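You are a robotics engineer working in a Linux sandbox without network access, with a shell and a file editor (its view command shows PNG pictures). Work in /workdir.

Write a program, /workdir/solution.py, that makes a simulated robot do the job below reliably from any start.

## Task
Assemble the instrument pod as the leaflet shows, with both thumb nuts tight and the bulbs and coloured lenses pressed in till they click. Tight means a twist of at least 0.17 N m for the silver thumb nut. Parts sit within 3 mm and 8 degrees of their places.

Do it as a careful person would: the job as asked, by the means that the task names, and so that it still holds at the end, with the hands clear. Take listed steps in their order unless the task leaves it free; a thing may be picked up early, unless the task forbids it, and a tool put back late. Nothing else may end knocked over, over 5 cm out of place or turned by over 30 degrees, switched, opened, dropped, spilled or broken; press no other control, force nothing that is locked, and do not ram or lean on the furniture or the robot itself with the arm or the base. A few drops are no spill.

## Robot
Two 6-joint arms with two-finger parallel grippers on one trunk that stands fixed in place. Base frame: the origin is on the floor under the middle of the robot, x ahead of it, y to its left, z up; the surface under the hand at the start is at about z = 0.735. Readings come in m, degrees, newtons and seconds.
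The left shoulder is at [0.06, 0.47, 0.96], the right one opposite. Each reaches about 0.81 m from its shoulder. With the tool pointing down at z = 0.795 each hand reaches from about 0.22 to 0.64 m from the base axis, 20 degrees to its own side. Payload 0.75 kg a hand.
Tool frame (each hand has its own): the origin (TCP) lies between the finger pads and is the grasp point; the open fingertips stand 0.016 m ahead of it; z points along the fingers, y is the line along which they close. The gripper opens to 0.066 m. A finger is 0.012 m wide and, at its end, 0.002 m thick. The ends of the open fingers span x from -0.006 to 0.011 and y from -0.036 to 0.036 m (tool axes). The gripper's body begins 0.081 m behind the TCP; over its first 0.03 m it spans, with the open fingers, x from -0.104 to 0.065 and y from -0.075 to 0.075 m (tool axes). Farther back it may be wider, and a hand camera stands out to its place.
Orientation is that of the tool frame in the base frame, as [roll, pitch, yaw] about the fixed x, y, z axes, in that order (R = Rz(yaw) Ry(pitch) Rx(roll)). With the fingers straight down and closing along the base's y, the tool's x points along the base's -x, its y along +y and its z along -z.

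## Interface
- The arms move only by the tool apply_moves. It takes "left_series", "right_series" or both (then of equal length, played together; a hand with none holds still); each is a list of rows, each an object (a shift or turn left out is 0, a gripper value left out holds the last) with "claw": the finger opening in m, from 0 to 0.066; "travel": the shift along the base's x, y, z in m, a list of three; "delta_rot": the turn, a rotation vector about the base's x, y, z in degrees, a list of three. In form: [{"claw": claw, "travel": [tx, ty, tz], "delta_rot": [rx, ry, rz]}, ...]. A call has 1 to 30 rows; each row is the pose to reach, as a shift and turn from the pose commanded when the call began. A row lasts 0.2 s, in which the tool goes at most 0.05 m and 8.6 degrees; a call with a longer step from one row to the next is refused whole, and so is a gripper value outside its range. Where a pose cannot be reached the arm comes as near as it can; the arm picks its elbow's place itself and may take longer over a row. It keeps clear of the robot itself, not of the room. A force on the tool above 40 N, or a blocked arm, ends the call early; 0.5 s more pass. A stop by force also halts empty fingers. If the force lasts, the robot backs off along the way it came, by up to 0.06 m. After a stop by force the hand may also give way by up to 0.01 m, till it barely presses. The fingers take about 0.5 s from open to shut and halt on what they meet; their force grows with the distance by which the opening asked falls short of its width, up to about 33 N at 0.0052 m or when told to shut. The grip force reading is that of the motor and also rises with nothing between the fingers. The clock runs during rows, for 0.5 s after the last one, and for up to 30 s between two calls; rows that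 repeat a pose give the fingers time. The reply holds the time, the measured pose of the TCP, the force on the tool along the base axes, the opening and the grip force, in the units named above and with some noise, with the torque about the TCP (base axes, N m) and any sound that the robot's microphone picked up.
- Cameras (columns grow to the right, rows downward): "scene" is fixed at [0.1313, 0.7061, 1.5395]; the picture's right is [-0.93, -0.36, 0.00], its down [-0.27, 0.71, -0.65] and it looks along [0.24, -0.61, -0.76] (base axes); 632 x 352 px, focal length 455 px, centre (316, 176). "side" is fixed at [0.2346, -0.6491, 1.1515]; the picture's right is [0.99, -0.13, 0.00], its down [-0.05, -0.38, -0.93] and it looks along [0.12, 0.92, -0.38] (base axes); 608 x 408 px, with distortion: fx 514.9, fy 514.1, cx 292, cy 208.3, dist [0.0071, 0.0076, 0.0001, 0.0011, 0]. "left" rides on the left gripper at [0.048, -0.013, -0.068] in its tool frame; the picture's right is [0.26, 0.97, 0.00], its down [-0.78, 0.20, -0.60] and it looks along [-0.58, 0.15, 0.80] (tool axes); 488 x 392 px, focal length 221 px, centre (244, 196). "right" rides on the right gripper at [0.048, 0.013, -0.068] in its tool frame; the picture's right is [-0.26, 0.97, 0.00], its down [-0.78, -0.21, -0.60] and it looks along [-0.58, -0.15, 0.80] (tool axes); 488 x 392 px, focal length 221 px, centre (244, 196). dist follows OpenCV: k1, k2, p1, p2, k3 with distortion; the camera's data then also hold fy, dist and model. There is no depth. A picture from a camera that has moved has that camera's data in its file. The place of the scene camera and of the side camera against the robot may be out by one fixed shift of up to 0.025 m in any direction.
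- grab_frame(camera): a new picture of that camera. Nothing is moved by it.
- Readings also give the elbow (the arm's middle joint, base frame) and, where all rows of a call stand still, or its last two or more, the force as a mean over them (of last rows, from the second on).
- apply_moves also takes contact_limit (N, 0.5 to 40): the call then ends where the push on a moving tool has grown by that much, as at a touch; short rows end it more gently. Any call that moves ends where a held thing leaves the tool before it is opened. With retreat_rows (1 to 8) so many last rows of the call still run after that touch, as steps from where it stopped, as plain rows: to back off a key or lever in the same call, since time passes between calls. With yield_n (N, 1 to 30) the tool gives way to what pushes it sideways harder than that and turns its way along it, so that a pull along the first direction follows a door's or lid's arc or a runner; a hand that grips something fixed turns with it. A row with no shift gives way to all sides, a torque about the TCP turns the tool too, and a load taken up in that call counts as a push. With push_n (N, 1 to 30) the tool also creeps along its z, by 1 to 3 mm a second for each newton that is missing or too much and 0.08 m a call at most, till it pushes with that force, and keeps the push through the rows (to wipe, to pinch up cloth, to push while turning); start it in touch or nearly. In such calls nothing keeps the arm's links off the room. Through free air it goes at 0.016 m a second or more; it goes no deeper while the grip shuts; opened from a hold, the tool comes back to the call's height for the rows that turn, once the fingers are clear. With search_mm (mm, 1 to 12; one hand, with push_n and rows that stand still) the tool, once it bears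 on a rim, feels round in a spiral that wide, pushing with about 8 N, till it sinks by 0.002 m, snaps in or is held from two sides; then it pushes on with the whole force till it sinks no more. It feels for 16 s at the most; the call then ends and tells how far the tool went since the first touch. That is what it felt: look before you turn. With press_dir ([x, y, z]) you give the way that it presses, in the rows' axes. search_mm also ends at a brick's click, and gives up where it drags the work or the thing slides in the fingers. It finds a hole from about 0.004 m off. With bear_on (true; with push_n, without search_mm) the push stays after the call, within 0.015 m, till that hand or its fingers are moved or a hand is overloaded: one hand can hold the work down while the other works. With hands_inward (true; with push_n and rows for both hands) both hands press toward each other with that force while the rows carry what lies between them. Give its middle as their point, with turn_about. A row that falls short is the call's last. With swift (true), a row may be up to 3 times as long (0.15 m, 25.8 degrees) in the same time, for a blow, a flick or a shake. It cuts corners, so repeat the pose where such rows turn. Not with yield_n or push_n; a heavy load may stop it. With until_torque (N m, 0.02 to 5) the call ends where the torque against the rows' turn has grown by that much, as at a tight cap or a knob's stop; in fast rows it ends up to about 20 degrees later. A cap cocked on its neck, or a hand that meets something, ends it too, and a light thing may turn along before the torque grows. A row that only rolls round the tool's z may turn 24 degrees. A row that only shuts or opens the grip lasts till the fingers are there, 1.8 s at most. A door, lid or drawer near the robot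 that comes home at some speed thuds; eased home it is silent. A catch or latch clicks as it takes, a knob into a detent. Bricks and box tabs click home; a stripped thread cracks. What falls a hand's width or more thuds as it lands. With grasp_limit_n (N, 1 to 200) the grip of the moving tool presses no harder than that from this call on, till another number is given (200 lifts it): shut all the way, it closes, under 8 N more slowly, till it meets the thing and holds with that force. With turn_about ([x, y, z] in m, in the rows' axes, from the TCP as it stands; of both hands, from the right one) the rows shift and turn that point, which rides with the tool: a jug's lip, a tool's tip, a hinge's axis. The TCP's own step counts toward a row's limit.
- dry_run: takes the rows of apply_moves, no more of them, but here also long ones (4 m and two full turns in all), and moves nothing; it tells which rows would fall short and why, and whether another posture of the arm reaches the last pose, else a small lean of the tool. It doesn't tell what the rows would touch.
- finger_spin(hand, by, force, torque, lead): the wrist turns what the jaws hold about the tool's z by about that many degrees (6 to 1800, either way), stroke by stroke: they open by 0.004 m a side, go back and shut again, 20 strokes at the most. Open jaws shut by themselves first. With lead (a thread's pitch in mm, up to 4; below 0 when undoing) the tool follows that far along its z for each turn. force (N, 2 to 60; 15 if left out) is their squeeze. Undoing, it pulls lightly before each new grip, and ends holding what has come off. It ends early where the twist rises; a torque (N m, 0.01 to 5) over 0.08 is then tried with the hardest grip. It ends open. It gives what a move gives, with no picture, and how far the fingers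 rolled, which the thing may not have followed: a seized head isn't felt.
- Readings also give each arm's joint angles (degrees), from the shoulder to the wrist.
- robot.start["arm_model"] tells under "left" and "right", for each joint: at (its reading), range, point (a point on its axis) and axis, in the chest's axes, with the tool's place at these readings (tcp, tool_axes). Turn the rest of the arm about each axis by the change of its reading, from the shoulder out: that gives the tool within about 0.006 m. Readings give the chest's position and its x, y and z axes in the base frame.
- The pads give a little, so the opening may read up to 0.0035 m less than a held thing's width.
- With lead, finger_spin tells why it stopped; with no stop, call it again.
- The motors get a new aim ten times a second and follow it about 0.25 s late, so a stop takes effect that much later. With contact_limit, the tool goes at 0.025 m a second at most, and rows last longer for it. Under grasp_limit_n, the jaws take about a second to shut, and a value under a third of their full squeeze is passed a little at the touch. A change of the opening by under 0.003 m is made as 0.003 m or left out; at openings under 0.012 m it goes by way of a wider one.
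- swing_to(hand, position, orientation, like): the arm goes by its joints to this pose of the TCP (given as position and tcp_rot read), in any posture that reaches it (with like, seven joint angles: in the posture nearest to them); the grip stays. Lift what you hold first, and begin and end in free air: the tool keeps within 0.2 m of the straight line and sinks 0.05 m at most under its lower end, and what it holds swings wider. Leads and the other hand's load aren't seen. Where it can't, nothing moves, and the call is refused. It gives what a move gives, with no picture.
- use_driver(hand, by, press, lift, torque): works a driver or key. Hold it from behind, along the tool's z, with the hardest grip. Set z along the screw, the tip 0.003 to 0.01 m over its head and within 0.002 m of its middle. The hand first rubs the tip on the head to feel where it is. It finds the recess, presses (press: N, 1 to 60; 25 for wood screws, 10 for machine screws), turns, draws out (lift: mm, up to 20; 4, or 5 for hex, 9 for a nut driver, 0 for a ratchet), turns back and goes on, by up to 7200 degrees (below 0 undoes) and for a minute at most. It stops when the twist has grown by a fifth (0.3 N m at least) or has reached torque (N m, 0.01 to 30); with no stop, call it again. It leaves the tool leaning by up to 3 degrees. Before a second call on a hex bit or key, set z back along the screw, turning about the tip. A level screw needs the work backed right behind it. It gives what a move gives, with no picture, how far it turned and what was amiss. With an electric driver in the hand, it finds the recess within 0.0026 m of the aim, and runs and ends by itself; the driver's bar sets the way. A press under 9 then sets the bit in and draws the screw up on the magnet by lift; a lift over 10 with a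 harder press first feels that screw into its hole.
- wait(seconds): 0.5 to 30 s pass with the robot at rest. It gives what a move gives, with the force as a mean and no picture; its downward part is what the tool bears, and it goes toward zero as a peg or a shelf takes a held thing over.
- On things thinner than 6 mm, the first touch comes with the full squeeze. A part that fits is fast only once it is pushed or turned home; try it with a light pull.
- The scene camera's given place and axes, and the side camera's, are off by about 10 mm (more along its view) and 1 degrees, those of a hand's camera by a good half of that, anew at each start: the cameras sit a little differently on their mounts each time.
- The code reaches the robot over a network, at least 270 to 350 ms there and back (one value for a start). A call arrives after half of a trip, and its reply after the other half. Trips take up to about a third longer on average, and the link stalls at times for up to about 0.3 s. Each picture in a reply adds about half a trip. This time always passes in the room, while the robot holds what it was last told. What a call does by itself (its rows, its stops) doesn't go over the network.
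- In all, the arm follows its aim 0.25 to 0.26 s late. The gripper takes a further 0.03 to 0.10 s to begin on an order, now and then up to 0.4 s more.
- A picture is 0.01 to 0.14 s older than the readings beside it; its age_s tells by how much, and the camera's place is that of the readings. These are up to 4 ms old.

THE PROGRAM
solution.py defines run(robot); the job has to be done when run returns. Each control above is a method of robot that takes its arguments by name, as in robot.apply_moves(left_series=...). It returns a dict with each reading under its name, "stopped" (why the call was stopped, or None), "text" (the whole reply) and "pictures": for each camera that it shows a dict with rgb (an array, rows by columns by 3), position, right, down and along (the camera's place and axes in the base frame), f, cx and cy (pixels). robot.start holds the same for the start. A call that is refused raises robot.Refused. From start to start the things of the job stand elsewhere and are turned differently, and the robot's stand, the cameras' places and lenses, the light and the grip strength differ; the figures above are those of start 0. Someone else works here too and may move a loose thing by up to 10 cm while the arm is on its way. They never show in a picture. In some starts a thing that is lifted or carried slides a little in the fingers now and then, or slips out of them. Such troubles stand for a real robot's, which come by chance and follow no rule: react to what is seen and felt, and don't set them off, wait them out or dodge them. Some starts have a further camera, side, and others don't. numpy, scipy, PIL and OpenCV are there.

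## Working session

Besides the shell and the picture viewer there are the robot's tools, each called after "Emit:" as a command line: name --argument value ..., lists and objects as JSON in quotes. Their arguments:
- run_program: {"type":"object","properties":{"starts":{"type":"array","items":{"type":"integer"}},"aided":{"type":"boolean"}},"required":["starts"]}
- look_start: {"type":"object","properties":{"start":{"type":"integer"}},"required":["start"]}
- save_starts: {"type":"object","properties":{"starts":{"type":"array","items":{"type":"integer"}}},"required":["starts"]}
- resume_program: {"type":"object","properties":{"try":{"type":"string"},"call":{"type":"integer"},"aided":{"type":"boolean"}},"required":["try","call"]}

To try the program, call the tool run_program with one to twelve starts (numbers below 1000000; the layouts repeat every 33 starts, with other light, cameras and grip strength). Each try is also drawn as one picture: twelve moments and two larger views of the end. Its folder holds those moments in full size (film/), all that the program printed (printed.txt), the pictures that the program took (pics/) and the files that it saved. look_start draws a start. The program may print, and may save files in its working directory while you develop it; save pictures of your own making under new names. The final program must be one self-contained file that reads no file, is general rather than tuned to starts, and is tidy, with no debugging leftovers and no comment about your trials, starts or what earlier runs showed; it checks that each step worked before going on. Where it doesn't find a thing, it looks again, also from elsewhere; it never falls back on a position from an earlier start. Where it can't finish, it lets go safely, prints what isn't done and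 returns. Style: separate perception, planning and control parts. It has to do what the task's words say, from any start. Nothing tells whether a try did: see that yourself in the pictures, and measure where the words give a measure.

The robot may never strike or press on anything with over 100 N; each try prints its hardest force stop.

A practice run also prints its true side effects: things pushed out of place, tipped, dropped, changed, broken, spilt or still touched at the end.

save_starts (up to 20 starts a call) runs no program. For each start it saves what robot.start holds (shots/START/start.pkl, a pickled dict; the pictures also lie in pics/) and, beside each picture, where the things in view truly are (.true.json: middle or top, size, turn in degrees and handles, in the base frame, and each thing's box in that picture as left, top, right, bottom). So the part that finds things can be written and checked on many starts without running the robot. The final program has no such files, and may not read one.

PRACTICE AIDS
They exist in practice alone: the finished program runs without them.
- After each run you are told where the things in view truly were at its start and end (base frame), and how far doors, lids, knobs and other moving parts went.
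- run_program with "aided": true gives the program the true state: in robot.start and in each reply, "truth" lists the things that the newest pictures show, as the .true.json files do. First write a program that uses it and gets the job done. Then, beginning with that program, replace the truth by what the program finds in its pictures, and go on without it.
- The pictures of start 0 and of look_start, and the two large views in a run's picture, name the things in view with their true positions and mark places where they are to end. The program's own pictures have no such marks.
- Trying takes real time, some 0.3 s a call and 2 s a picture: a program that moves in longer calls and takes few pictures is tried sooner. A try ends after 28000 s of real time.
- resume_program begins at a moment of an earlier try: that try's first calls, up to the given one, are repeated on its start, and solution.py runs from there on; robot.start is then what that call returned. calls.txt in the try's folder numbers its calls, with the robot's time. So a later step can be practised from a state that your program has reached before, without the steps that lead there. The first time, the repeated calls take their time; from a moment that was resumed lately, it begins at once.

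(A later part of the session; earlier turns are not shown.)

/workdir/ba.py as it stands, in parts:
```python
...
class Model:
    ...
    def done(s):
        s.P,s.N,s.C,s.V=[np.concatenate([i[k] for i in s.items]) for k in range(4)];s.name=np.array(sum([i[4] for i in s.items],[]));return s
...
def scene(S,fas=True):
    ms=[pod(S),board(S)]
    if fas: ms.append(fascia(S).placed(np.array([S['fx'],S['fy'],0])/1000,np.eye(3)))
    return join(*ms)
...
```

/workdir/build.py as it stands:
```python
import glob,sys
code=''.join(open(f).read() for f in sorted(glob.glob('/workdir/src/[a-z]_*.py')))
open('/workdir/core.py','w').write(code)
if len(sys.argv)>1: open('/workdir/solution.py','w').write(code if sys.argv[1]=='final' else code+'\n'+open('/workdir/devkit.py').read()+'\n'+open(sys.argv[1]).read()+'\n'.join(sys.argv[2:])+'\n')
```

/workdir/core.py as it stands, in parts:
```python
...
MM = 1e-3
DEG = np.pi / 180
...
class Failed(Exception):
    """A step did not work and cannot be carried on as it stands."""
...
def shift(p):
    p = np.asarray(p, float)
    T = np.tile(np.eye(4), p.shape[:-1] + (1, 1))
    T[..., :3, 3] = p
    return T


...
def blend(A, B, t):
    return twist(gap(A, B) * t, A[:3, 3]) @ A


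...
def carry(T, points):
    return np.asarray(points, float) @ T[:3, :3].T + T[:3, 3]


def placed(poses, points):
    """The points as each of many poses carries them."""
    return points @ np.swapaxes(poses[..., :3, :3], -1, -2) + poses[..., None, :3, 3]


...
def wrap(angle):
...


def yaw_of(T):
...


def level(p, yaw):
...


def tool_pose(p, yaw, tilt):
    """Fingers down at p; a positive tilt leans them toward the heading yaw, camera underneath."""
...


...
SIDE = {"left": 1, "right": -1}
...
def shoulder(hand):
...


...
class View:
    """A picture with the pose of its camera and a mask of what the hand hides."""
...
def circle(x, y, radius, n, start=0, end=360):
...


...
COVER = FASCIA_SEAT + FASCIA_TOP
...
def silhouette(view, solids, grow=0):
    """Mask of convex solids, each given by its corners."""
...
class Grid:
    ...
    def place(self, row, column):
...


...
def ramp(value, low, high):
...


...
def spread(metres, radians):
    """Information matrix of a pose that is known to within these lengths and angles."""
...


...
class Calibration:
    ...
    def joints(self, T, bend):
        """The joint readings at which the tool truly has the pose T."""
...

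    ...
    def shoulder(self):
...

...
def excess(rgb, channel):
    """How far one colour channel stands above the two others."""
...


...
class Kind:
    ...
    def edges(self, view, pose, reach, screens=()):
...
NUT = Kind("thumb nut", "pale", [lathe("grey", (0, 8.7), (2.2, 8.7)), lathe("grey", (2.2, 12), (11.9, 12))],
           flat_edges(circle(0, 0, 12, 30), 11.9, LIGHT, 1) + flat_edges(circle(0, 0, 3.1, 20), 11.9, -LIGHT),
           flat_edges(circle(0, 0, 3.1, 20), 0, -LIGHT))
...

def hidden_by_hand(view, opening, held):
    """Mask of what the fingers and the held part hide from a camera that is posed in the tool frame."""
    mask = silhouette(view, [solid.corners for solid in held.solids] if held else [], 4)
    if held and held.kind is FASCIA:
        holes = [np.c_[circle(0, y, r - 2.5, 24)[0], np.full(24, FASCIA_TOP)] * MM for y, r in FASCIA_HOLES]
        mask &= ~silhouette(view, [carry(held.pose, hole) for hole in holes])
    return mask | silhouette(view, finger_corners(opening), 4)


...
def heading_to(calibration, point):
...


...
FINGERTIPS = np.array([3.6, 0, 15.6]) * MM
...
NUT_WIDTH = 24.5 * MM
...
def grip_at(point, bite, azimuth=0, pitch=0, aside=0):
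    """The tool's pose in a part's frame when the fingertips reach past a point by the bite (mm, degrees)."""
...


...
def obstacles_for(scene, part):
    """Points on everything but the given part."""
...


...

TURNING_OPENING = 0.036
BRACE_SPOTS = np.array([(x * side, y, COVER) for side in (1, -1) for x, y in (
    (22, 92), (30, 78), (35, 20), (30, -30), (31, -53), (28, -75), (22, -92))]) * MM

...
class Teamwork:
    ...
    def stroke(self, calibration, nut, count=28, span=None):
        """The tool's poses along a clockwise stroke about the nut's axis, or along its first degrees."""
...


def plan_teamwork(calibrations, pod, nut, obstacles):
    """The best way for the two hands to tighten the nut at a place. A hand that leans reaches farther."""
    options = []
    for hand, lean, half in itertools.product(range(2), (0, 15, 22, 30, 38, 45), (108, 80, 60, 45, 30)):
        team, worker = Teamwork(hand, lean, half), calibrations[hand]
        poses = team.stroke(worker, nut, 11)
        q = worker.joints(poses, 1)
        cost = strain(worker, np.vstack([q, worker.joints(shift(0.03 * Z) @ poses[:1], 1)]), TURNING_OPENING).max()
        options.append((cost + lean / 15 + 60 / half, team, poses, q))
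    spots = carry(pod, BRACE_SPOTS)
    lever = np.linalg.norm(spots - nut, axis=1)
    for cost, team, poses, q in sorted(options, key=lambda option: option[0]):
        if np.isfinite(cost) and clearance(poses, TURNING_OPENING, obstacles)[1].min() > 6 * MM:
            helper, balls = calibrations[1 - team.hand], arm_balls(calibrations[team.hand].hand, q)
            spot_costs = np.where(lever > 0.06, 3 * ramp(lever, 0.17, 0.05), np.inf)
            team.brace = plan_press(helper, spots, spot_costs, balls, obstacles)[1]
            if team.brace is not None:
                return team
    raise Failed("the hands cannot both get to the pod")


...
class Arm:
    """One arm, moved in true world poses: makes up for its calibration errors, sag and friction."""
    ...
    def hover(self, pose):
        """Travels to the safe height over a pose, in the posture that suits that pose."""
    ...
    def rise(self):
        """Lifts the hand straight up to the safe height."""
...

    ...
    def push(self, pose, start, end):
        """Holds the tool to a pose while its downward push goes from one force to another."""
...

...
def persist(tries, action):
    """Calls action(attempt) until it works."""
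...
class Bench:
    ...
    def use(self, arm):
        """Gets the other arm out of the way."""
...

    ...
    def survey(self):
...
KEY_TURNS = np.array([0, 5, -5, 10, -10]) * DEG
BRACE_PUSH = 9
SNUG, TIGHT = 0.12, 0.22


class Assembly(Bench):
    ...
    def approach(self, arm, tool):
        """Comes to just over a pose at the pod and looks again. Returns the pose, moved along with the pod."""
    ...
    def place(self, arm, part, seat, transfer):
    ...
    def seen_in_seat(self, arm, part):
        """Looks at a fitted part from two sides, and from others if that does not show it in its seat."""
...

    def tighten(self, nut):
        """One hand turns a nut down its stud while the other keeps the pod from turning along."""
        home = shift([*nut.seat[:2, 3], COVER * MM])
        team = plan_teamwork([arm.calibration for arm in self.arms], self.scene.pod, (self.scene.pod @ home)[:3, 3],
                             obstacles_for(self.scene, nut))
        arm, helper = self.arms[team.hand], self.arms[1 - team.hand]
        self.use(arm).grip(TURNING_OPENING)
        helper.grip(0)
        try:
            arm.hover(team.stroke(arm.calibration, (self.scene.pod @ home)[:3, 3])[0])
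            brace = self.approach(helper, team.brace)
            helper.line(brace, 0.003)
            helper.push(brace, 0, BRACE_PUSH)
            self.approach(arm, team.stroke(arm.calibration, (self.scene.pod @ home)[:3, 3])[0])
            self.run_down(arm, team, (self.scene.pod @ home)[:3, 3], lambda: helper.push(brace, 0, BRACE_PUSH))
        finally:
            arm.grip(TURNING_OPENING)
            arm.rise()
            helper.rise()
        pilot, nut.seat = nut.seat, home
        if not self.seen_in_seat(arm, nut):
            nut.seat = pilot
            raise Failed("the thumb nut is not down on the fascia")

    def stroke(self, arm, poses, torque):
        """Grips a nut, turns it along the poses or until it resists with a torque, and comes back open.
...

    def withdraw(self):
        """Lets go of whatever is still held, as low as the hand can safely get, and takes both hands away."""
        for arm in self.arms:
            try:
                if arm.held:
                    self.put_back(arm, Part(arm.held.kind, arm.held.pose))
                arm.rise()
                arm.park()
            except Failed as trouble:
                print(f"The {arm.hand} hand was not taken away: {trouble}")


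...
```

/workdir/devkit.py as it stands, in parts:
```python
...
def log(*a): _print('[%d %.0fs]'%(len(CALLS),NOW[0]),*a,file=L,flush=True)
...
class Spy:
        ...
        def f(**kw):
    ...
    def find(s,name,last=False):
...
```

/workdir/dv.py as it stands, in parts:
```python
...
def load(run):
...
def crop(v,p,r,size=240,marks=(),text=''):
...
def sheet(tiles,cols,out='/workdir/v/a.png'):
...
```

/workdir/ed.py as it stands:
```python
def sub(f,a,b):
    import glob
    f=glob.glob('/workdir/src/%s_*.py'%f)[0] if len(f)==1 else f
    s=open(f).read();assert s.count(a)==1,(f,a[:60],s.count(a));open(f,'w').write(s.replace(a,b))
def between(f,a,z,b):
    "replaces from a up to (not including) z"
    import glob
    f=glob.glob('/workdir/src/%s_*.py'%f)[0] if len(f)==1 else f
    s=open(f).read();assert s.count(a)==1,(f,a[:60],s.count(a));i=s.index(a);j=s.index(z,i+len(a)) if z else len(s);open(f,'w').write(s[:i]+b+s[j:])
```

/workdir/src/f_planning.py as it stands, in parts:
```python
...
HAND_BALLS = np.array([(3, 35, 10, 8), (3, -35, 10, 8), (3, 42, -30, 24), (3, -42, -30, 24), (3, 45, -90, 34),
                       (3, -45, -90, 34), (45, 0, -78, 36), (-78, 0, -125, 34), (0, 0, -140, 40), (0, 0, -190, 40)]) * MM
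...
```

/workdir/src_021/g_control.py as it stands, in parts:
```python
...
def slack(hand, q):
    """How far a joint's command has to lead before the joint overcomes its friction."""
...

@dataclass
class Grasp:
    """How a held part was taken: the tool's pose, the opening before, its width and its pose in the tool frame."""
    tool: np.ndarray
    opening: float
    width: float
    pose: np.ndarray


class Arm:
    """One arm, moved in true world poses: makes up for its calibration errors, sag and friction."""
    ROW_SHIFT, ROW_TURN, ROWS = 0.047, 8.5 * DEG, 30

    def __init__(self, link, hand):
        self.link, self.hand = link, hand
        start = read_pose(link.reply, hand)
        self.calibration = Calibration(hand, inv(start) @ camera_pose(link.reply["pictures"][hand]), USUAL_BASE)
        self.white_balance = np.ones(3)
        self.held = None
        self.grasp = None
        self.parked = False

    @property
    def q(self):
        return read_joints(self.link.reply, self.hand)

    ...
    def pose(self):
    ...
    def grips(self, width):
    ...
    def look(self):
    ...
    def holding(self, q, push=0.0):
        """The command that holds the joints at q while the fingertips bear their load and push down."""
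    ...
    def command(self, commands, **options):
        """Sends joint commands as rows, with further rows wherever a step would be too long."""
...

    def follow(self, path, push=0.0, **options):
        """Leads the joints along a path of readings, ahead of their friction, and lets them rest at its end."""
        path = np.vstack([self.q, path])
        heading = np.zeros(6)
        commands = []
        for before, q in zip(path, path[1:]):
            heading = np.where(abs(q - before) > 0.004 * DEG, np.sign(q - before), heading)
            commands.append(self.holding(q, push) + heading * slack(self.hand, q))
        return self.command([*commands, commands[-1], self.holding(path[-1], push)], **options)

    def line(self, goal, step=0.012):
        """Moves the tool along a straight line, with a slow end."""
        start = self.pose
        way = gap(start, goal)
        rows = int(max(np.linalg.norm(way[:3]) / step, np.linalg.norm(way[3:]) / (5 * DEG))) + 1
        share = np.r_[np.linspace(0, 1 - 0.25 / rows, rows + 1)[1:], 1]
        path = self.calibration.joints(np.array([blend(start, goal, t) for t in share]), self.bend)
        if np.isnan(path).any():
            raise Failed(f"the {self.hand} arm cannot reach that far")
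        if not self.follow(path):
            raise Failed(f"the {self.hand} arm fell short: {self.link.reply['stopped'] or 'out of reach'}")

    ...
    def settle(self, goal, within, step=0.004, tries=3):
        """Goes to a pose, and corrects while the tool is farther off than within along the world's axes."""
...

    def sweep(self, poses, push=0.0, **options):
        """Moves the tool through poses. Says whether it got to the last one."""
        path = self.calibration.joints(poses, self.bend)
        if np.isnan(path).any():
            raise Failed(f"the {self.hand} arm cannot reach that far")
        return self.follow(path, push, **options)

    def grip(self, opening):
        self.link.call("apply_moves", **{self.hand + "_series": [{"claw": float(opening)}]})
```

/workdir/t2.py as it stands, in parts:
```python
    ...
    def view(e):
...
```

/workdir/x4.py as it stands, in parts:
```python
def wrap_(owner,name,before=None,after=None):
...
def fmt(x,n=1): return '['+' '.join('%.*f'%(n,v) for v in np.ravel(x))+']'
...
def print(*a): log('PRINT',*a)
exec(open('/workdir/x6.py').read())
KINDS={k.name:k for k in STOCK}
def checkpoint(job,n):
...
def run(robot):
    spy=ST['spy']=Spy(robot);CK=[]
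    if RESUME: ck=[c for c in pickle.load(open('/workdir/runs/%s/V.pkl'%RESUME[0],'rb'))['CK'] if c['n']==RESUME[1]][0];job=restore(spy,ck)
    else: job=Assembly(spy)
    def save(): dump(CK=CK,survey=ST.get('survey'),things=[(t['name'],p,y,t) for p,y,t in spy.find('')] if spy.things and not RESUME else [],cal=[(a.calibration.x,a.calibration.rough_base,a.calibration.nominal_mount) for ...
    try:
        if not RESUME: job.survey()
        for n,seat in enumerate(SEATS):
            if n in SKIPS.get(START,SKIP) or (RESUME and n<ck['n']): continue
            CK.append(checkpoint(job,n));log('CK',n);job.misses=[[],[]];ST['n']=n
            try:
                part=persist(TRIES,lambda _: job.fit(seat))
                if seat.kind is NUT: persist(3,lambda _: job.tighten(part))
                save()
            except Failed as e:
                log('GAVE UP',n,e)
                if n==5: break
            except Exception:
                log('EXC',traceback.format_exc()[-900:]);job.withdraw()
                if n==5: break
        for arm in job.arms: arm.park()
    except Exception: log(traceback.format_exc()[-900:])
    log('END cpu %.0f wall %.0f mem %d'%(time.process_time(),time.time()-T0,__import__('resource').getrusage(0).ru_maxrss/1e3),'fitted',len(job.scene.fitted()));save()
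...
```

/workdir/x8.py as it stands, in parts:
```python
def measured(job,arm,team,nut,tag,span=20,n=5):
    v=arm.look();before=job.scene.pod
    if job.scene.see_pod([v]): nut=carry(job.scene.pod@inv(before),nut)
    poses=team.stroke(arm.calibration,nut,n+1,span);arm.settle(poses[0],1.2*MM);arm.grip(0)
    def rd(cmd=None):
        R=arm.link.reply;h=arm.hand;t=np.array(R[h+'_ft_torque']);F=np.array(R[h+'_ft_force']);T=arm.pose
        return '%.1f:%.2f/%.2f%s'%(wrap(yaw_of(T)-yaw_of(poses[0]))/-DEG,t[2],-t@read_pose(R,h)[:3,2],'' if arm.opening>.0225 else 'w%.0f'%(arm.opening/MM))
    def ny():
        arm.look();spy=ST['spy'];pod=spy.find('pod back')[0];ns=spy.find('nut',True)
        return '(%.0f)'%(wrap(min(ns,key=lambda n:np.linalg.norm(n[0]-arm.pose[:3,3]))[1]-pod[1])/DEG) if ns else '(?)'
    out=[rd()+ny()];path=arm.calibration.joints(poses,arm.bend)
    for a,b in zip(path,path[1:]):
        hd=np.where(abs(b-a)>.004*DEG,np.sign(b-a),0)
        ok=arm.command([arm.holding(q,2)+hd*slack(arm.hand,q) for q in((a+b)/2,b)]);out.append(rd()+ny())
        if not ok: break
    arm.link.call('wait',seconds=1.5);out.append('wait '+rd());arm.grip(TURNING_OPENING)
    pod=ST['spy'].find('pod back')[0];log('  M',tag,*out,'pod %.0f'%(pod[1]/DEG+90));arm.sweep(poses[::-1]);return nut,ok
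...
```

```bash
cd /workdir && cp -r src src_022 && cat > a.py <<'EOF'
from ed import *
between('f','@dataclass\nclass Teamwork:','def plan_teamwork','''@dataclass
class Teamwork:
    """The hand that turns a nut, by index, its lean and half its stroke (degrees), and the other hand's pose.

    The turning hand's yaws are in degrees from straight ahead of its shoulder.
    """
    hand: int
    lean: float
    half: float
    brace: np.ndarray = None

    def poses(self, calibration, nut, yaws):
        """The tool's poses on the nut at some yaws."""
        grip = grip_at((0, 0, 10), 3.5, 0, self.lean, FINGERTIPS[0] / MM * ramp(self.lean, 30, 0))
        return level(nut, heading_to(calibration, nut) + yaws * DEG) @ grip

    def short_stroke(self, calibration, nut):
        """The yaws of a short stroke in which the fingers keep the pod from swinging about the other hand."""
        line = carry(self.brace, FINGERTIPS) - nut
        along = wrap(2 * (np.arctan2(line[1], line[0]) - heading_to(calibration, nut))) / 2 / DEG
        room = self.half - SHORT_STROKE[0]
        return np.clip(along, -room, room) + SHORT_STROKE


''')
sub('f','poses = team.stroke(worker, nut, 11)','poses = team.poses(worker, nut, np.linspace(half, -half, 11))')
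sub('f','TURNING_OPENING = 0.036\n','TURNING_OPENING = 0.036\nSHORT_STROKE = np.linspace(8, -8, 5)\n')
sub('e','def hidden_by_hand(','''def see_nut(view, place):
    """Where a thumb nut is that stood upright at a place a moment ago, or None if the picture doesn't show it."""
    fit = NUT.fit([view], shift(place), spread([4 * MM, 4 * MM, 0.1 * MM], 0.3 * DEG), (14, 9, 6, 4, 3, 2, 2))
    return np.r_[fit.pose[:2, 3], place[2]] if fit.share > 0.4 else None


def hidden_by_hand(''')
between('g','    def follow(self','    def line(self','''    def leading(self, path, push):
        """The commands that lead the joints along a path of readings, ahead of their friction."""
        heading, commands = np.zeros(6), []
        for before, q in zip(path, path[1:]):
            heading = np.where(abs(q - before) > 0.004 * DEG, np.sign(q - before), heading)
            commands.append(self.holding(q, push) + heading * slack(self.hand, q))
        return commands

    def follow(self, path, push=0.0, **options):
        """Goes along a path of readings and lets the joints rest at its end."""
        commands = self.leading(np.vstack([self.q, path]), push)
        return self.command([*commands, commands[-1], self.holding(path[-1], push)], **options)

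    def path_through(self, poses):
        path = self.calibration.joints(poses, self.bend)
        if np.isnan(path).any():
            raise Failed(f"the {self.hand} arm cannot reach that far")
        return path

''')
sub('g','''        path = self.calibration.joints(np.array([blend(start, goal, t) for t in share]), self.bend)
        if np.isnan(path).any():
            raise Failed(f"the {self.hand} arm cannot reach that far")
        if not self.follow(path):
''','''        if not self.follow(self.path_through(np.array([blend(start, goal, t) for t in share]))):
''')
between('g','    def sweep(self','    def grip(self','''    def sweep(self, poses, push=0.0, **options):
        """Moves the tool through poses. Says whether it got to the last one."""
        return self.follow(self.path_through(poses), push, **options)

    def wind(self, poses, push=0.0):
        """Turns the tool from the first pose through the others, and returns the torque about the vertical at each."""
        path, torques = self.path_through(poses), []
        for before, q in zip(path, path[1:]):
            if not self.command(self.leading(np.linspace(before, q, 3), push)):
                raise Failed(f"the {self.hand} hand's turn was {self.link.reply['stopped'] or 'out of reach'}")
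            torques.append(self.link.reply[self.hand + "_ft_torque"][2])
        return np.array(torques)

''')
s=open('src/g_control.py').read()
s+='''

SNUG, TIGHT = 0.12, 0.17
TIGHT_STROKES, MOST_STROKES = 9, 32


class Turner:
    """A hand at a thumb nut, which it turns clockwise stroke by stroke."""

    def __init__(self, arm, team, nut):
        self.arm, self.team, self.nut = arm, team, nut

    def poses(self, yaws):
        return self.team.poses(self.arm.calibration, self.nut, yaws)

    def arc(self, start, end):
        return self.poses(np.linspace(start, end, 2 + int(abs(end - start) / 8.4))[1:])

    def come_to(self, yaw):
        """Turns the open fingers about the nut."""
        now = wrap(yaw_of(self.arm.pose) - yaw_of(self.poses(0))) / DEG
        if abs(now - yaw) > 20:
            self.arm.sweep(self.arc(now, yaw))
        self.arm.settle(self.poses(yaw), 1.2 * MM)

    def take(self, yaw):
        self.come_to(yaw)
        self.arm.grip(0)
        if not self.arm.grips(NUT_WIDTH):
            raise Failed("the fingers missed the thumb nut")

    def run_down(self):
        """Turns the nut in long strokes until it resists."""
        arm, half = self.arm, self.team.half
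        for _ in range(2 + int(1500 / half)):
            self.take(half)
            through = arm.sweep(self.arc(half, -half), 2, until_torque=SNUG)
            if not through and "torque" not in (arm.link.reply["stopped"] or ""):
                raise Failed("the fingers slipped off the thumb nut")
            arm.grip(TURNING_OPENING)
            if not through:
                return
        raise Failed("the thumb nut turns without getting tight")

    def draw_tight(self, twists):
        """Turns the nut on in short strokes, and adds the highest twist of each to a list.

        A nut can bind for some strokes and then turn on, and the fingers slip before they could harm the thread, so
        the strokes go on until many have been tight.
        """
        arm, start = self.arm, self.nut
        yaws = self.team.short_stroke(arm.calibration, start)
        self.come_to(yaws[0] + 8)
        friction = np.mean(arm.wind(self.poses(np.r_[yaws[0] + 8, yaws[0] + 4, yaws])))
        while np.sum(np.array(twists) >= TIGHT) < TIGHT_STROKES and len(twists) < MOST_STROKES:
            self.nut = see_nut(arm.look(), self.nut)
            if self.nut is None or np.linalg.norm(self.nut - start) > 0.009:
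                raise Failed("the pod has moved")
            self.take(yaws[0])
            twists.append(arm.wind(self.poses(yaws), 2).max() - friction)
            arm.grip(TURNING_OPENING)
            if len(twists) >= 6 and max(twists[-6:]) < SNUG * 0.75:
                twists.clear()
                raise Failed("the thumb nut still turns freely")
'''
open('src/g_control.py','w').write(s)
EOF
python3 a.py && sed -n 1,30p dv.py
```

```text
from core import *
import pickle,glob
from PIL import Image
np.set_printoptions(precision=2,suppress=True,linewidth=190)
U6=np.repeat([MM,DEG],3)
class Lazy(dict):
    def __missing__(e,k):
        if k!='v': raise KeyError(k)
        rgb=cv2.imdecode(e['rgb'],1).astype(np.float32)/.8 if e['rgb'].ndim<3 else e['rgb'].astype(np.float32)
        h=e['hidden'];h=np.unpackbits(h).reshape(rgb.shape[:2])>0 if h is not None and h.ndim==1 else h
        e['v']=View(rgb,221.3,np.array([243.5,195.5]),e['pose'],h);return e['v']
def load(run):
    D=pickle.load(open(f'/workdir/runs/{run}/V.pkl','rb'));D['V']=[Lazy(e,run=run) for e in D['V']];return D
def crop(v,p,r,size=240,marks=(),text=''):
    "crop of radius r (m) round the point p"
    u=v.project(p);k=size/2/(r*v.focal/np.linalg.norm(v.eye-p));M=np.array([[k,0,size/2-k*u[0]],[0,k,size/2-k*u[1]]])
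    o=cv2.warpAffine(np.clip(v.rgb,0,255).astype(np.uint8),M,(size,size),flags=cv2.INTER_CUBIC)
    for pts,col in marks:
        for w in v.project(pts).reshape(-1,2): cv2.circle(o,tuple(np.round(np.clip(M@np.r_[w,1],-999,9999)).astype(int)),1 if k>3.5 else 0,col,-1)
    if text: cv2.putText(o,text,(3,14),0,.45,(255,255,0))
    return o
def sheet(tiles,cols,out='/workdir/v/a.png'):
    tiles=list(tiles);tiles+=[tiles[0]*0]*(-len(tiles)%cols)
    Image.fromarray(np.vstack([np.hstack(tiles[i:i+cols]) for i in range(0,len(tiles),cols)])).save(out)
def overlay(v,P,sc=1,col=(255,0,255)):
    o=cv2.resize(np.clip(v.rgb,0,255).astype(np.uint8),None,fx=sc,fy=sc,interpolation=cv2.INTER_CUBIC if sc>1 else cv2.INTER_AREA)
    for u in v.project(P[View.sees(View(v.rgb,v.focal,v.centre,v.pose),P)]): 
        u=np.round((u+.5)*sc-.5).astype(int);o[u[1],u[0]]=col;o[u[1],min(u[0]+1,o.shape[1]-1)]=col
    return o
```

```bash
cd /workdir && cat > a.py <<'EOF'
from ed import *
between('h','    def tighten(self, nut):','    def withdraw(self):','''    def turn_home(self, nut, twists):
        """One hand turns a nut down its stud while the other keeps the pod from turning along.

        The list of twists read so far lasts from try to try. The stop at a snug nut ends the other hand's push, too.
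        """
        home = np.r_[nut.seat[:2, 3], COVER * MM]
        team = plan_teamwork([arm.calibration for arm in self.arms], self.scene.pod, carry(self.scene.pod, home),
                             obstacles_for(self.scene, nut))
        arm, helper = self.arms[team.hand], self.arms[1 - team.hand]
        self.use(arm).grip(TURNING_OPENING)
        helper.grip(0)
        try:
            arm.hover(team.poses(arm.calibration, carry(self.scene.pod, home), team.half))
            brace = self.approach(helper, team.brace)
            helper.line(brace, 0.003)
            helper.push(brace, 0, BRACE_PUSH)
            self.approach(arm, team.poses(arm.calibration, carry(self.scene.pod, home), team.half))
            turner = Turner(arm, team, carry(self.scene.pod, home))
            if not twists:
                turner.run_down()
                helper.push(brace, 0, BRACE_PUSH)
            turner.draw_tight(twists)
        finally:
            arm.grip(TURNING_OPENING)
            arm.rise()
            helper.rise()
        pilot, nut.seat = nut.seat, shift(home)
        if not self.seen_in_seat(arm, nut):
            nut.seat = pilot
            twists.clear()
            raise Failed("the thumb nut is not down on the fascia")

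    def tighten(self, nut):
        twists = []
        persist(8, lambda _: self.turn_home(nut, twists))
        twist = np.sort(twists)[-3]
        if twist < TIGHT:
            raise Failed(f"the fingers slip on the thumb nut at a twist of {twist:.2f} N m")
        print(f"A thumb nut is tight, with a twist of {twist:.2f} N m read.")

    def build(self, to_do):
        """Works through a list of seats, and takes each off it when it is done."""
        self.survey()
        while to_do:
            self.misses = [[] for _ in SIDE]
            part = persist(7, lambda _: self.fit(to_do[0]))
            if part.kind is NUT:
                self.tighten(part)
            to_do.pop(0)

''')
sub('h','BRACE_PUSH = 9\nSNUG, TIGHT = 0.12, 0.22\n','BRACE_PUSH = 12\n')
EOF
python3 a.py && python3 build.py && python3 lint.py && cat > b.py <<'EOF'
from dv import *
tiles=[]
for run in ('022_start51','022_start38','022_start57'):
    D=load(run);V=[e for e in D['V'] if e['by'].startswith('measured')]
    out=[]
    for e in V:
        v=e['v'];tip=carry(e['tool'],FINGERTIPS);
        if e is V[0] or np.linalg.norm(tip[:2]-t0[:2])>.05: t0=tip;place=np.r_[tip[:2],COVER*MM];out.append('|')
        fit=NUT.fit([v],shift(place),spread([4*MM,4*MM,.1*MM],.3*DEG),(14,9,6,4,3,2,2))
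        d=(fit.pose[:3,3]-np.r_[t0[:2],COVER*MM])/MM;out.append('%.2f/%d(%.1f,%.1f)'%(fit.share,fit.good,d[0],d[1]))
        if fit.share>.4: place=np.r_[fit.pose[:2,3],place[2]]
        if len(out)%7==2: tiles.append(crop(v,place,.035,200,[(NUT.edges(v,fit.pose,2).points,(255,0,255))],'%.2f'%fit.share))
    print(run,*out)
sheet(tiles,6)
EOF
python3 b.py
```

```text
unused local hole in board_edges
unused local opening in finger_corners
unused local bare in wood_colour
unused local edges_for in fit_shape
unused local reach in lambda
unused local step in probes
unused local ring in best_views
unused local total in tint_share
unused local count in tint_share
unused local floor in find_parts
unused local kinds in fitted
unused local kinds in loose
unused local inside_pod in take_stock
unused local known in take_stock
unused local ring in stands_at
unused local outline in wall
unused local tools in stand_room
unused local front in stand_room
unused local calibration in postures
unused local poses in postures
unused local opening in postures
unused local spare in postures
unused local bend in postures
unused local middle in with_crossings
unused local point in fitting_grips
unused local bite in fitting_grips
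unused local width in fitting_grips
unused local pitches in fitting_grips
unused local kind in makeshifts_along
unused local bites in makeshifts_along
unused local spots in resting_places
unused local last in command
unused local q in push
unused local yaw in search
unused local tilt in search
unused local arm in inspect
unused local distance in inspect
unused: []
odd attrs: set()
long: [(757, 125), (945, 125), (1262, 121), (1312, 123), (1333, 122), (1465, 124)] 2644
022_start51 | 0.24/21(-2.6,2.4) 0.26/22(0.3,1.4) 0.22/18(-0.7,1.8) 0.27/23(0.2,1.4) 0.28/25(1.6,2.5) 0.30/25(3.2,2.0) 0.25/21(1.4,1.5) 0.22/18(-0.5,1.1) 0.28/22(1.5,2.1) 0.13/10(-1.0,5.6) 0.30/24(0.6,4.0) | 0.65/62(-5.6,-0.9) 0.61/58(-4.7,-1.5) 0.73/69(-4.3,-1.0) 0.62/59(-4.2,-0.3) 0.72/68(-5.7,0.0) 0.69/66(-8.3,0.9) 0.66/63(-10.4,2.4) 0.72/68(-12.5,2.4) 0.27/25(-15.3,-1.4) 0.26/21(-11.3,-2.5) 0.29/23(-16.6,-2.8)
022_start38 | 0.72/68(-1.9,2.9) 0.68/66(1.5,2.4) 0.66/63(1.5,2.2) 0.76/74(-1.0,2.9) 0.70/68(0.5,2.6) 0.68/66(0.4,2.9) 0.65/63(0.9,2.9) 0.68/66(0.9,2.8) 0.65/62(1.5,3.0) 0.65/63(-0.2,3.7) 0.59/57(1.2,3.5) | 0.46/50(-1.2,2.0) 0.53/53(-0.8,0.8) 0.71/71(-1.8,-0.1) 0.62/62(-1.8,1.1) 0.61/61(-2.4,0.2) 0.74/74(-4.0,-1.5) 0.72/72(-3.8,-0.7) 0.56/58(-4.7,-0.2) 0.63/63(-3.8,0.1) 0.59/59(-4.9,-0.1) 0.39/42(-3.3,2.0)
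022_start57 | 0.71/68(0.4,4.4) 0.73/71(1.2,4.2) 0.75/73(1.3,4.0) 0.72/70(2.5,4.3) 0.79/77(3.3,4.3) 0.75/73(5.4,4.1) 0.74/71(5.9,3.9) 0.75/73(7.4,3.7) 0.69/67(8.6,3.6) 0.69/67(9.1,3.6) 0.74/72(9.9,3.5) | 0.75/72(-2.1,-0.7) 0.72/69(-1.5,-1.0) 0.71/68(-2.8,-0.9) 0.72/70(-3.7,-1.0) 0.72/71(-5.3,-1.2) 0.76/74(-6.4,-1.0) 0.70/68(-7.3,-0.6) 0.70/69(-9.6,0.6) 0.74/73(-12.6,1.4) 0.78/76(-15.4,2.7) 0.74/72(-17.1,3.2)
```

View /workdir/v/a.png

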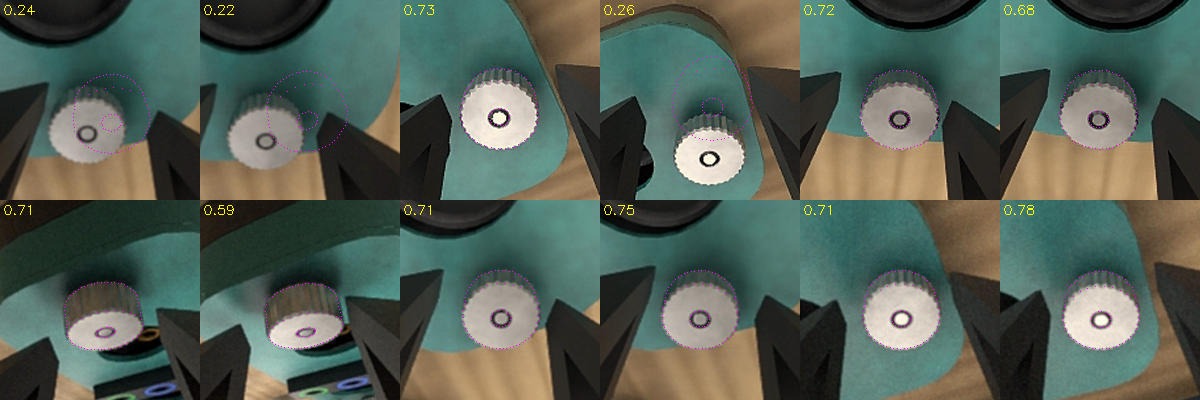

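```bash
cd /workdir && cat > b.py <<'EOF'
from dv import *
import time
def see(v,place):
    prior=spread([4*MM,4*MM,.1*MM],.3*DEG)
    fits=[NUT.fit([v],shift(place+np.r_[d,0]*MM),prior,(14,9,6,4,3,2,2)) for d in [(0,0),*circle(0,0,6,6)[0]]]
    return max(fits,key=lambda f:f.share)
for run in sorted(glob.glob('runs/022_start*')):
    D=load(run[5:]);V=[e for e in D['V'] if e['by'].startswith('measured')]
    out=[];t=time.time()
    for e in V:
        v=e['v'];tip=carry(e['tool'],FINGERTIPS)
        fit=see(v,np.r_[tip[:2],COVER*MM]);d=e['tool'][:3,:3].T@(np.r_[fit.pose[:2,3],tip[2]]-tip)/MM
        out.append('%.1f(%.0f,%.0f)'%(fit.share,d[0],d[1]))
    print(run[-2:],*out,'%.2fs'%((time.time()-t)/max(1,len(V))))
EOF
python3 b.py; sed -n '/CK 6/,/M 0 /p' runs/022_start51/log.txt | sed -n '/TEAM/,$p' | cut -c1-150 | head -24
```

```text
34 0.7(-3,-1) 0.7(-5,1) 0.8(-5,1) 0.7(-4,1) 0.7(-6,-0) 0.7(-5,1) 0.8(-4,-1) 0.7(-4,0) 0.7(-4,1) 0.7(-7,-3) 0.8(-5,-1) 0.8(-4,2) 0.7(-5,-1) 0.8(-4,0) 0.8(-5,-0) 0.7(-6,-1) 0.7(-7,0) 0.8(-6,-1) 0.8(-8,1) 0.8(-8,1) 0.8(-8,1) 0.8(-9,-1) 0.09s
38 0.7(-3,2) 0.7(-3,-0) 0.7(-3,-1) 0.8(-4,3) 0.7(-4,-2) 0.7(-3,-2) 0.7(-3,-0) 0.7(-4,-1) 0.7(-4,-1) 0.6(-3,-2) 0.6(-5,-2) 0.5(-1,2) 0.5(1,-1) 0.7(2,1) 0.6(1,2) 0.6(1,1) 0.7(3,1) 0.7(2,2) 0.6(2,3) 0.6(1,1) 0.6(2,3) 0.4(0,1) 0.10s
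41 0.00s
43 0.8(-4,2) 0.8(-5,-1) 0.8(-6,0) 0.8(-7,-1) 0.7(-5,-2) 0.7(-5,1) 0.8(-6,1) 0.7(-5,-1) 0.8(-6,-1) 0.8(-6,-2) 0.8(-6,-2) 0.8(-4,3) 0.8(-4,1) 0.8(-4,2) 0.7(-3,-0) 0.8(-4,1) 0.8(-3,-1) 0.8(-6,-0) 0.7(-8,0) 0.8(-7,1) 0.7(-7,-0) 0.7(-10,2) 0.09s
48 0.7(-7,-3) 0.7(-6,0) 0.7(-5,1) 0.8(-7,0) 0.6(-5,-2) 0.7(-5,-2) 0.7(-5,0) 0.6(-5,-3) 0.8(-7,-3) 0.7(-6,-3) 0.7(-4,-2) 0.8(-4,1) 0.7(-4,1) 0.7(-3,2) 0.7(-2,3) 0.6(-1,0) 0.6(-1,0) 0.7(-1,1) 0.6(-2,1) 0.6(-5,4) 0.6(-7,3) 0.6(-5,1) 0.09s
51 0.7(-7,-3) 0.7(-7,1) 0.7(-6,0) 0.7(-8,-0) 0.7(-8,-3) 0.7(-6,-0) 0.8(-6,-1) 0.7(-7,0) 0.7(-9,-1) 0.3(-1,-10) 0.3(-2,-5) 0.7(-5,2) 0.6(-5,-0) 0.7(-5,-2) 0.6(-6,-0) 0.7(-6,0) 0.7(-8,1) 0.7(-7,1) 0.7(-7,2) 0.3(3,2) 0.4(2,3) 0.3(2,4) 0.08s
57 0.7(-4,2) 0.7(-5,-1) 0.8(-5,-2) 0.7(-5,-1) 0.8(-4,-1) 0.8(-6,-2) 0.7(-4,-0) 0.8(-6,-1) 0.7(-5,-1) 0.7(-6,-0) 0.7(-6,-2) 0.8(-2,1) 0.7(-4,1) 0.7(-4,1) 0.7(-6,2) 0.7(-6,0) 0.8(-7,-1) 0.7(-6,-1) 0.7(-7,-0) 0.7(-8,-0) 0.8(-7,-1) 0.7(-6,-1) 0.08s
60 0.8(-3,1) 0.8(-3,0) 0.8(-4,1) 0.8(-4,1) 0.8(-4,-1) 0.8(-3,1) 0.7(-3,-1) 0.8(-3,-1) 0.7(-4,-1) 0.7(-4,-2) 0.7(-5,1) 0.7(-2,-1) 0.8(-3,-1) 0.7(-4,-0) 0.7(-4,0) 0.8(-5,2) 0.6(-2,2) 0.6(-5,3) 0.7(-5,3) 0.7(-6,3) 0.7(-3,2) 0.8(-6,1) 0.08s
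62 0.8(-3,2) 0.7(-6,0) 0.8(-6,1) 0.8(-6,-1) 0.8(-4,-0) 0.8(-5,-3) 0.8(-4,-2) 0.8(-4,-1) 0.8(-6,-0) 0.7(-4,0) 0.7(-5,-0) 0.7(-4,2) 0.8(-4,-1) 0.7(-4,2) 0.7(-3,-2) 0.8(-4,-0) 0.7(-5,1) 0.8(-5,1) 0.7(-7,1) 0.7(-7,2) 0.8(-7,0) 0.8(-9,1) 0.08s
[167 274s] TEAM 0 0 108 [25 -93 40]
```

```bash
cd /workdir && cat > a.py <<'EOF'
from ed import *
between('e','def see_nut(','def hidden_by_hand(','''def see_nut(view, place):
    """Where a thumb nut is that stood upright at a place a moment ago, or None if the picture doesn't show it."""
    prior = spread([4 * MM, 4 * MM, 0.1 * MM], 0.3 * DEG)
    fit = max((NUT.fit([view], shift(place + np.r_[offset, 0] * MM), prior, (14, 9, 6, 4, 3, 2, 2))
               for offset in [(0, 0), *circle(0, 0, 6, 6)[0]]), key=lambda fit: fit.share)
    return np.r_[fit.pose[:2, 3], place[2]] if fit.share > 0.35 else None


''')
EOF
python3 a.py; python3 build.py; for n in 757 945 1264 1314 1335 1467; do sed -n "$((n-2)),$((n+2))p" core.py | awk -v n=$n 'length>120{print n": "$0}'; done; cat > b.py <<'EOF'
from dv import *
tiles=[]
for run in ('022_start38','022_start51'):
    D=load(run);V=[e for e in D['V'] if e['by'].startswith('measured')]
    for e in (V[11:] if '38' in run else V[8:11]+V[18:]):
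        v=e['v'];tip=carry(e['tool'],FINGERTIPS);place=np.r_[tip[:2],COVER*MM];prior = spread([4 * MM, 4 * MM, 0.1 * MM], 0.3 * DEG)
        fit = max((NUT.fit([v], shift(place + np.r_[offset, 0] * MM), prior, (14, 9, 6, 4, 3, 2, 2)) for offset in [(0, 0), *circle(0, 0, 6, 6)[0]]), key=lambda fit: fit.share)
        tiles.append(crop(v,place,.035,170,[(NUT.edges(v,fit.pose,2).points,(255,0,255))],'%.2f'%fit.share))
sheet(tiles,6)
EOF
python3 b.py
```

```text
757:     "teal": lambda rgb: ramp((rgb[..., 1] - rgb[..., 0]) / (rgb[..., 1] + 20), 0.27, 0.4) * ramp(excess(rgb, 2), 0.14, 0.07),
945:     return View(view.rgb, view.focal, view.centre, view.pose, view.hidden | silhouette(view, [s.corners for s in solids], 1))
1264:                        (3, -45, -90, 34), (45, 0, -78, 36), (-78, 0, -125, 34), (0, 0, -140, 40), (0, 0, -190, 40)]) * MM
1314:     return np.concatenate([placed(tool, HAND_BALLS[:, :3]), wrist + (elbow - wrist) * np.linspace(0.2, 1, 5)[:, None]], -2)
1335:     return np.min([stand_room(read, KEEP_OUT_FRONT, opening), stand_room(true, calibration.stand_front + 2 * MM, opening),
1467:     return tool_pose(np.array(point) * MM, azimuth * DEG, pitch * DEG) @ shift(np.array([aside, 0, bite]) * MM - FINGERTIPS)
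```

View /workdir/v/a.png

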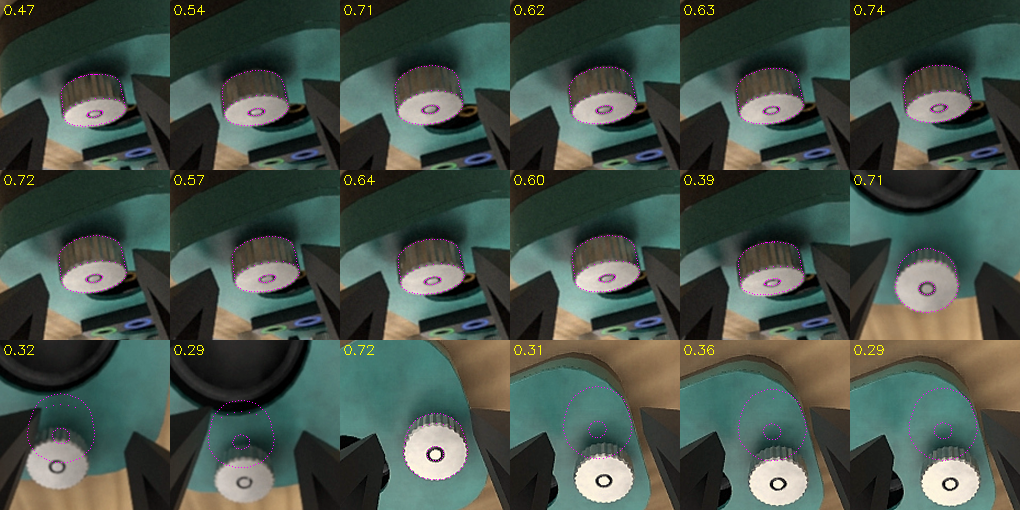

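```bash
cd /workdir && cat > b.py <<'EOF'
from dv import *
for run in ('022_start38','022_start51','022_start48'):
  D=load(run);V=[e for e in D['V'] if e['by'].startswith('measured')]
  for zp in (.1,.6,1.5):
    out=[]
    for e in V[11:]:
        v=e['v'];tip=carry(e['tool'],FINGERTIPS);place=np.r_[tip[:2],COVER*MM];prior = spread([4 * MM, 4 * MM, zp * MM], 0.3 * DEG)
        fit = max((NUT.fit([v], shift(place + np.r_[offset, 0] * MM), prior, (14, 9, 6, 4, 3, 2, 2)) for offset in [(0, 0), *circle(0, 0, 6, 6)[0]]), key=lambda fit: fit.share)
        d=(fit.pose[:3,3]-place)/MM;out.append('%.2f(%.0f,%.0f,%.1f)'%(fit.share,*d))
    print(run[-2:],zp,*out)
EOF
python3 b.py
```

```text
38 0.1 0.47(-1,2,0.1) 0.54(1,-1,0.1) 0.71(-1,-2,0.1) 0.62(-2,-1,0.1) 0.63(-1,-2,0.1) 0.74(-1,-4,0.1) 0.72(-3,-2,0.1) 0.57(-4,-2,0.1) 0.64(-2,-1,0.1) 0.60(-4,-2,0.1) 0.39(-1,0,0.2)
38 0.6 0.83(-2,-0,1.7) 0.81(-0,-4,1.5) 0.78(-2,-3,1.0) 0.78(-3,-3,1.4) 0.84(-2,-3,1.3) 0.80(-2,-5,0.8) 0.79(-3,-4,1.1) 0.83(-4,-4,1.4) 0.80(-2,-3,1.4) 0.84(-4,-4,1.2) 0.79(-2,-3,2.2)
38 1.5 0.83(-2,-1,2.0) 0.83(-0,-4,1.8) 0.77(-2,-4,1.2) 0.79(-3,-4,1.7) 0.83(-2,-4,1.5) 0.81(-2,-5,0.9) 0.82(-3,-4,1.3) 0.86(-4,-4,1.6) 0.84(-2,-3,1.6) 0.84(-5,-4,1.4) 0.89(-2,-4,2.5)
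51 0.1 0.65(-6,-1,0.0) 0.62(-5,2,-0.0) 0.73(-4,3,-0.0) 0.62(-5,2,-0.0) 0.72(-6,1,-0.0) 0.69(-8,1,-0.0) 0.66(-7,1,0.0) 0.72(-7,-0,-0.0) 0.31(3,-3,0.0) 0.36(1,-4,0.0) 0.29(1,-4,-0.0)
51 0.6 0.67(-5,-1,0.4) 0.60(-5,2,-0.5) 0.73(-4,3,-0.2) 0.65(-5,2,-0.1) 0.73(-6,1,-0.2) 0.69(-8,1,-0.2) 0.66(-7,1,0.0) 0.73(-8,-0,-0.2) 0.32(3,-3,0.2) 0.36(-6,5,-0.3) 0.28(0,-4,-0.1)
51 1.5 0.64(-5,-1,0.6) 0.62(-5,2,-1.0) 0.62(-4,3,-0.3) 0.65(-5,2,-0.1) 0.71(-6,1,-0.3) 0.69(-8,1,-0.3) 0.65(-7,1,-0.0) 0.73(-8,-0,-0.3) 0.37(-10,-2,-3.8) 0.38(4,-4,4.4) 0.40(3,-4,4.2)
48 0.1 0.79(-4,2,-0.0) 0.66(-4,2,-0.0) 0.66(-4,-0,-0.0) 0.74(-3,-1,-0.0) 0.58(-1,1,-0.1) 0.65(-1,1,-0.0) 0.67(-1,-1,-0.1) 0.65(-2,0,-0.0) 0.63(-6,-1,-0.1) 0.61(-8,2,-0.1) 0.58(-5,1,-0.0)
48 0.6 0.78(-4,2,-0.2) 0.69(-4,2,-0.6) 0.63(-4,0,-0.5) 0.71(-4,-1,-0.6) 0.68(-2,1,-0.9) 0.72(-2,1,-0.7) 0.72(-2,-0,-0.8) 0.73(-3,0,-0.7) 0.70(-7,-1,-0.9) 0.68(-8,2,-1.0) 0.66(-5,2,-0.7)
48 1.5 0.78(-4,2,-0.2) 0.70(-4,2,-0.8) 0.61(-4,0,-0.8) 0.72(-4,-0,-0.8) 0.68(-2,1,-1.3) 0.75(-2,1,-1.1) 0.74(-2,-0,-1.0) 0.71(-3,1,-1.2) 0.69(-7,-1,-1.3) 0.71(-8,2,-1.3) 0.67(-5,2,-1.1)
```

```bash
cd /workdir && cat > a.py <<'EOF'
from ed import *
sub('e','prior = spread([4 * MM, 4 * MM, 0.1 * MM], 0.3 * DEG)\n    fit = max(','prior = spread([4 * MM, 4 * MM, 0.6 * MM], 0.3 * DEG)\n    fit = max(')
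sub('e','if fit.share > 0.35 else None','if fit.share > 0.48 else None')
sub('e','''    "teal": lambda rgb: ramp((rgb[..., 1] - rgb[..., 0]) / (rgb[..., 1] + 20), 0.27, 0.4) * ramp(excess(rgb, 2), 0.14, 0.07),
''','''    "teal": lambda rgb: (ramp((rgb[..., 1] - rgb[..., 0]) / (rgb[..., 1] + 20), 0.27, 0.4)
                         * ramp(excess(rgb, 2), 0.14, 0.07)),
''')
sub('e','''    return View(view.rgb, view.focal, view.centre, view.pose, view.hidden | silhouette(view, [s.corners for s in solids], 1))
''','''    hidden = view.hidden | silhouette(view, [solid.corners for solid in solids], 1)
    return View(view.rgb, view.focal, view.centre, view.pose, hidden)
''')
sub('f','''    return np.concatenate([placed(tool, HAND_BALLS[:, :3]), wrist + (elbow - wrist) * np.linspace(0.2, 1, 5)[:, None]], -2)
''','''    forearm = wrist + (elbow - wrist) * np.linspace(0.2, 1, 5)[:, None]
    return np.concatenate([placed(tool, HAND_BALLS[:, :3]), forearm], -2)
''')
sub('f','''    return tool_pose(np.array(point) * MM, azimuth * DEG, pitch * DEG) @ shift(np.array([aside, 0, bite]) * MM - FINGERTIPS)
''','''    tips = tool_pose(np.array(point) * MM, azimuth * DEG, pitch * DEG) @ shift(np.array([aside, 0, bite]) * MM)
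    return tips @ shift(-FINGERTIPS)
''')
EOF
python3 a.py; grep -n -B2 -A1 "(3, -45, -90, 34)" src/f_planning.py; grep -n -A2 "return np.min(\[stand_room(read" src/f_planning.py
cat > x6.py <<'EOF'
def nut_yaw(arm):
    spy=ST['spy']
    if not spy.things: return ''
    arm.look();pod=spy.find('pod back')[0];ns=spy.find('nut',True)
    if not ns: return 'not seen'
    n=min(ns,key=lambda n:np.linalg.norm(n[0]-arm.pose[:3,3]))
    return '| yaw %.0f z %.0f pod %.1f %s'%(wrap(n[1]-pod[1])/DEG,n[0][2]/MM,pod[1]/DEG+90,fmt(pod[0][:2]/MM,0))
_sweep=Arm.sweep
def sweep(arm,poses,push=0.,**o):
    r=_sweep(arm,poses,push,**o)
    if o: log('  LONG','through' if r else 'STOP','w %.1f'%(arm.opening/MM),nut_yaw(arm))
    return r
Arm.sweep=sweep
wrap_(Arm,'wind',after=lambda r,arm,poses,push=0:log('  SHORT' if push else '  DRY',fmt(r,2),'w %.1f'%(arm.opening/MM),nut_yaw(arm)))
wrap_(G,'see_nut',after=lambda r,v,place:log('  nut seen',None if r is None else fmt((r-place)[:2]/MM)))
EOF
cat > a.py <<'EOF'
from ed import *
sub('x4.py',"exec(open('/workdir/x6.py').read())\n","#X6\n")
sub('x4.py',"if seat.kind is NUT: persist(3,lambda _: job.tighten(part))","if seat.kind is NUT: job.tighten(part)")
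sub('build.py',"open(sys.argv[1]).read()+","open(sys.argv[1]).read().replace('#X6',open('/workdir/x6.py').read())+")
EOF
python3 a.py
```

```text
10-FINGER_FACES = faces(FINGER_HULL * MM)
11-HAND_BALLS = np.array([(3, 35, 10, 8), (3, -35, 10, 8), (3, 42, -30, 24), (3, -42, -30, 24), (3, 45, -90, 34),
12:                       (3, -45, -90, 34), (45, 0, -78, 36), (-78, 0, -125, 34), (0, 0, -140, 40), (0, 0, -190, 40)]) * MM
13-KEEP_OUT_FRONT = 0.177
84:    return np.min([stand_room(read, KEEP_OUT_FRONT, opening), stand_room(true, calibration.stand_front + 2 * MM, opening),
85-                   (np.linalg.norm(around, axis=-1) - 0.112 - HAND_BALLS[:, 3]).min(-1)], 0)
86-
```

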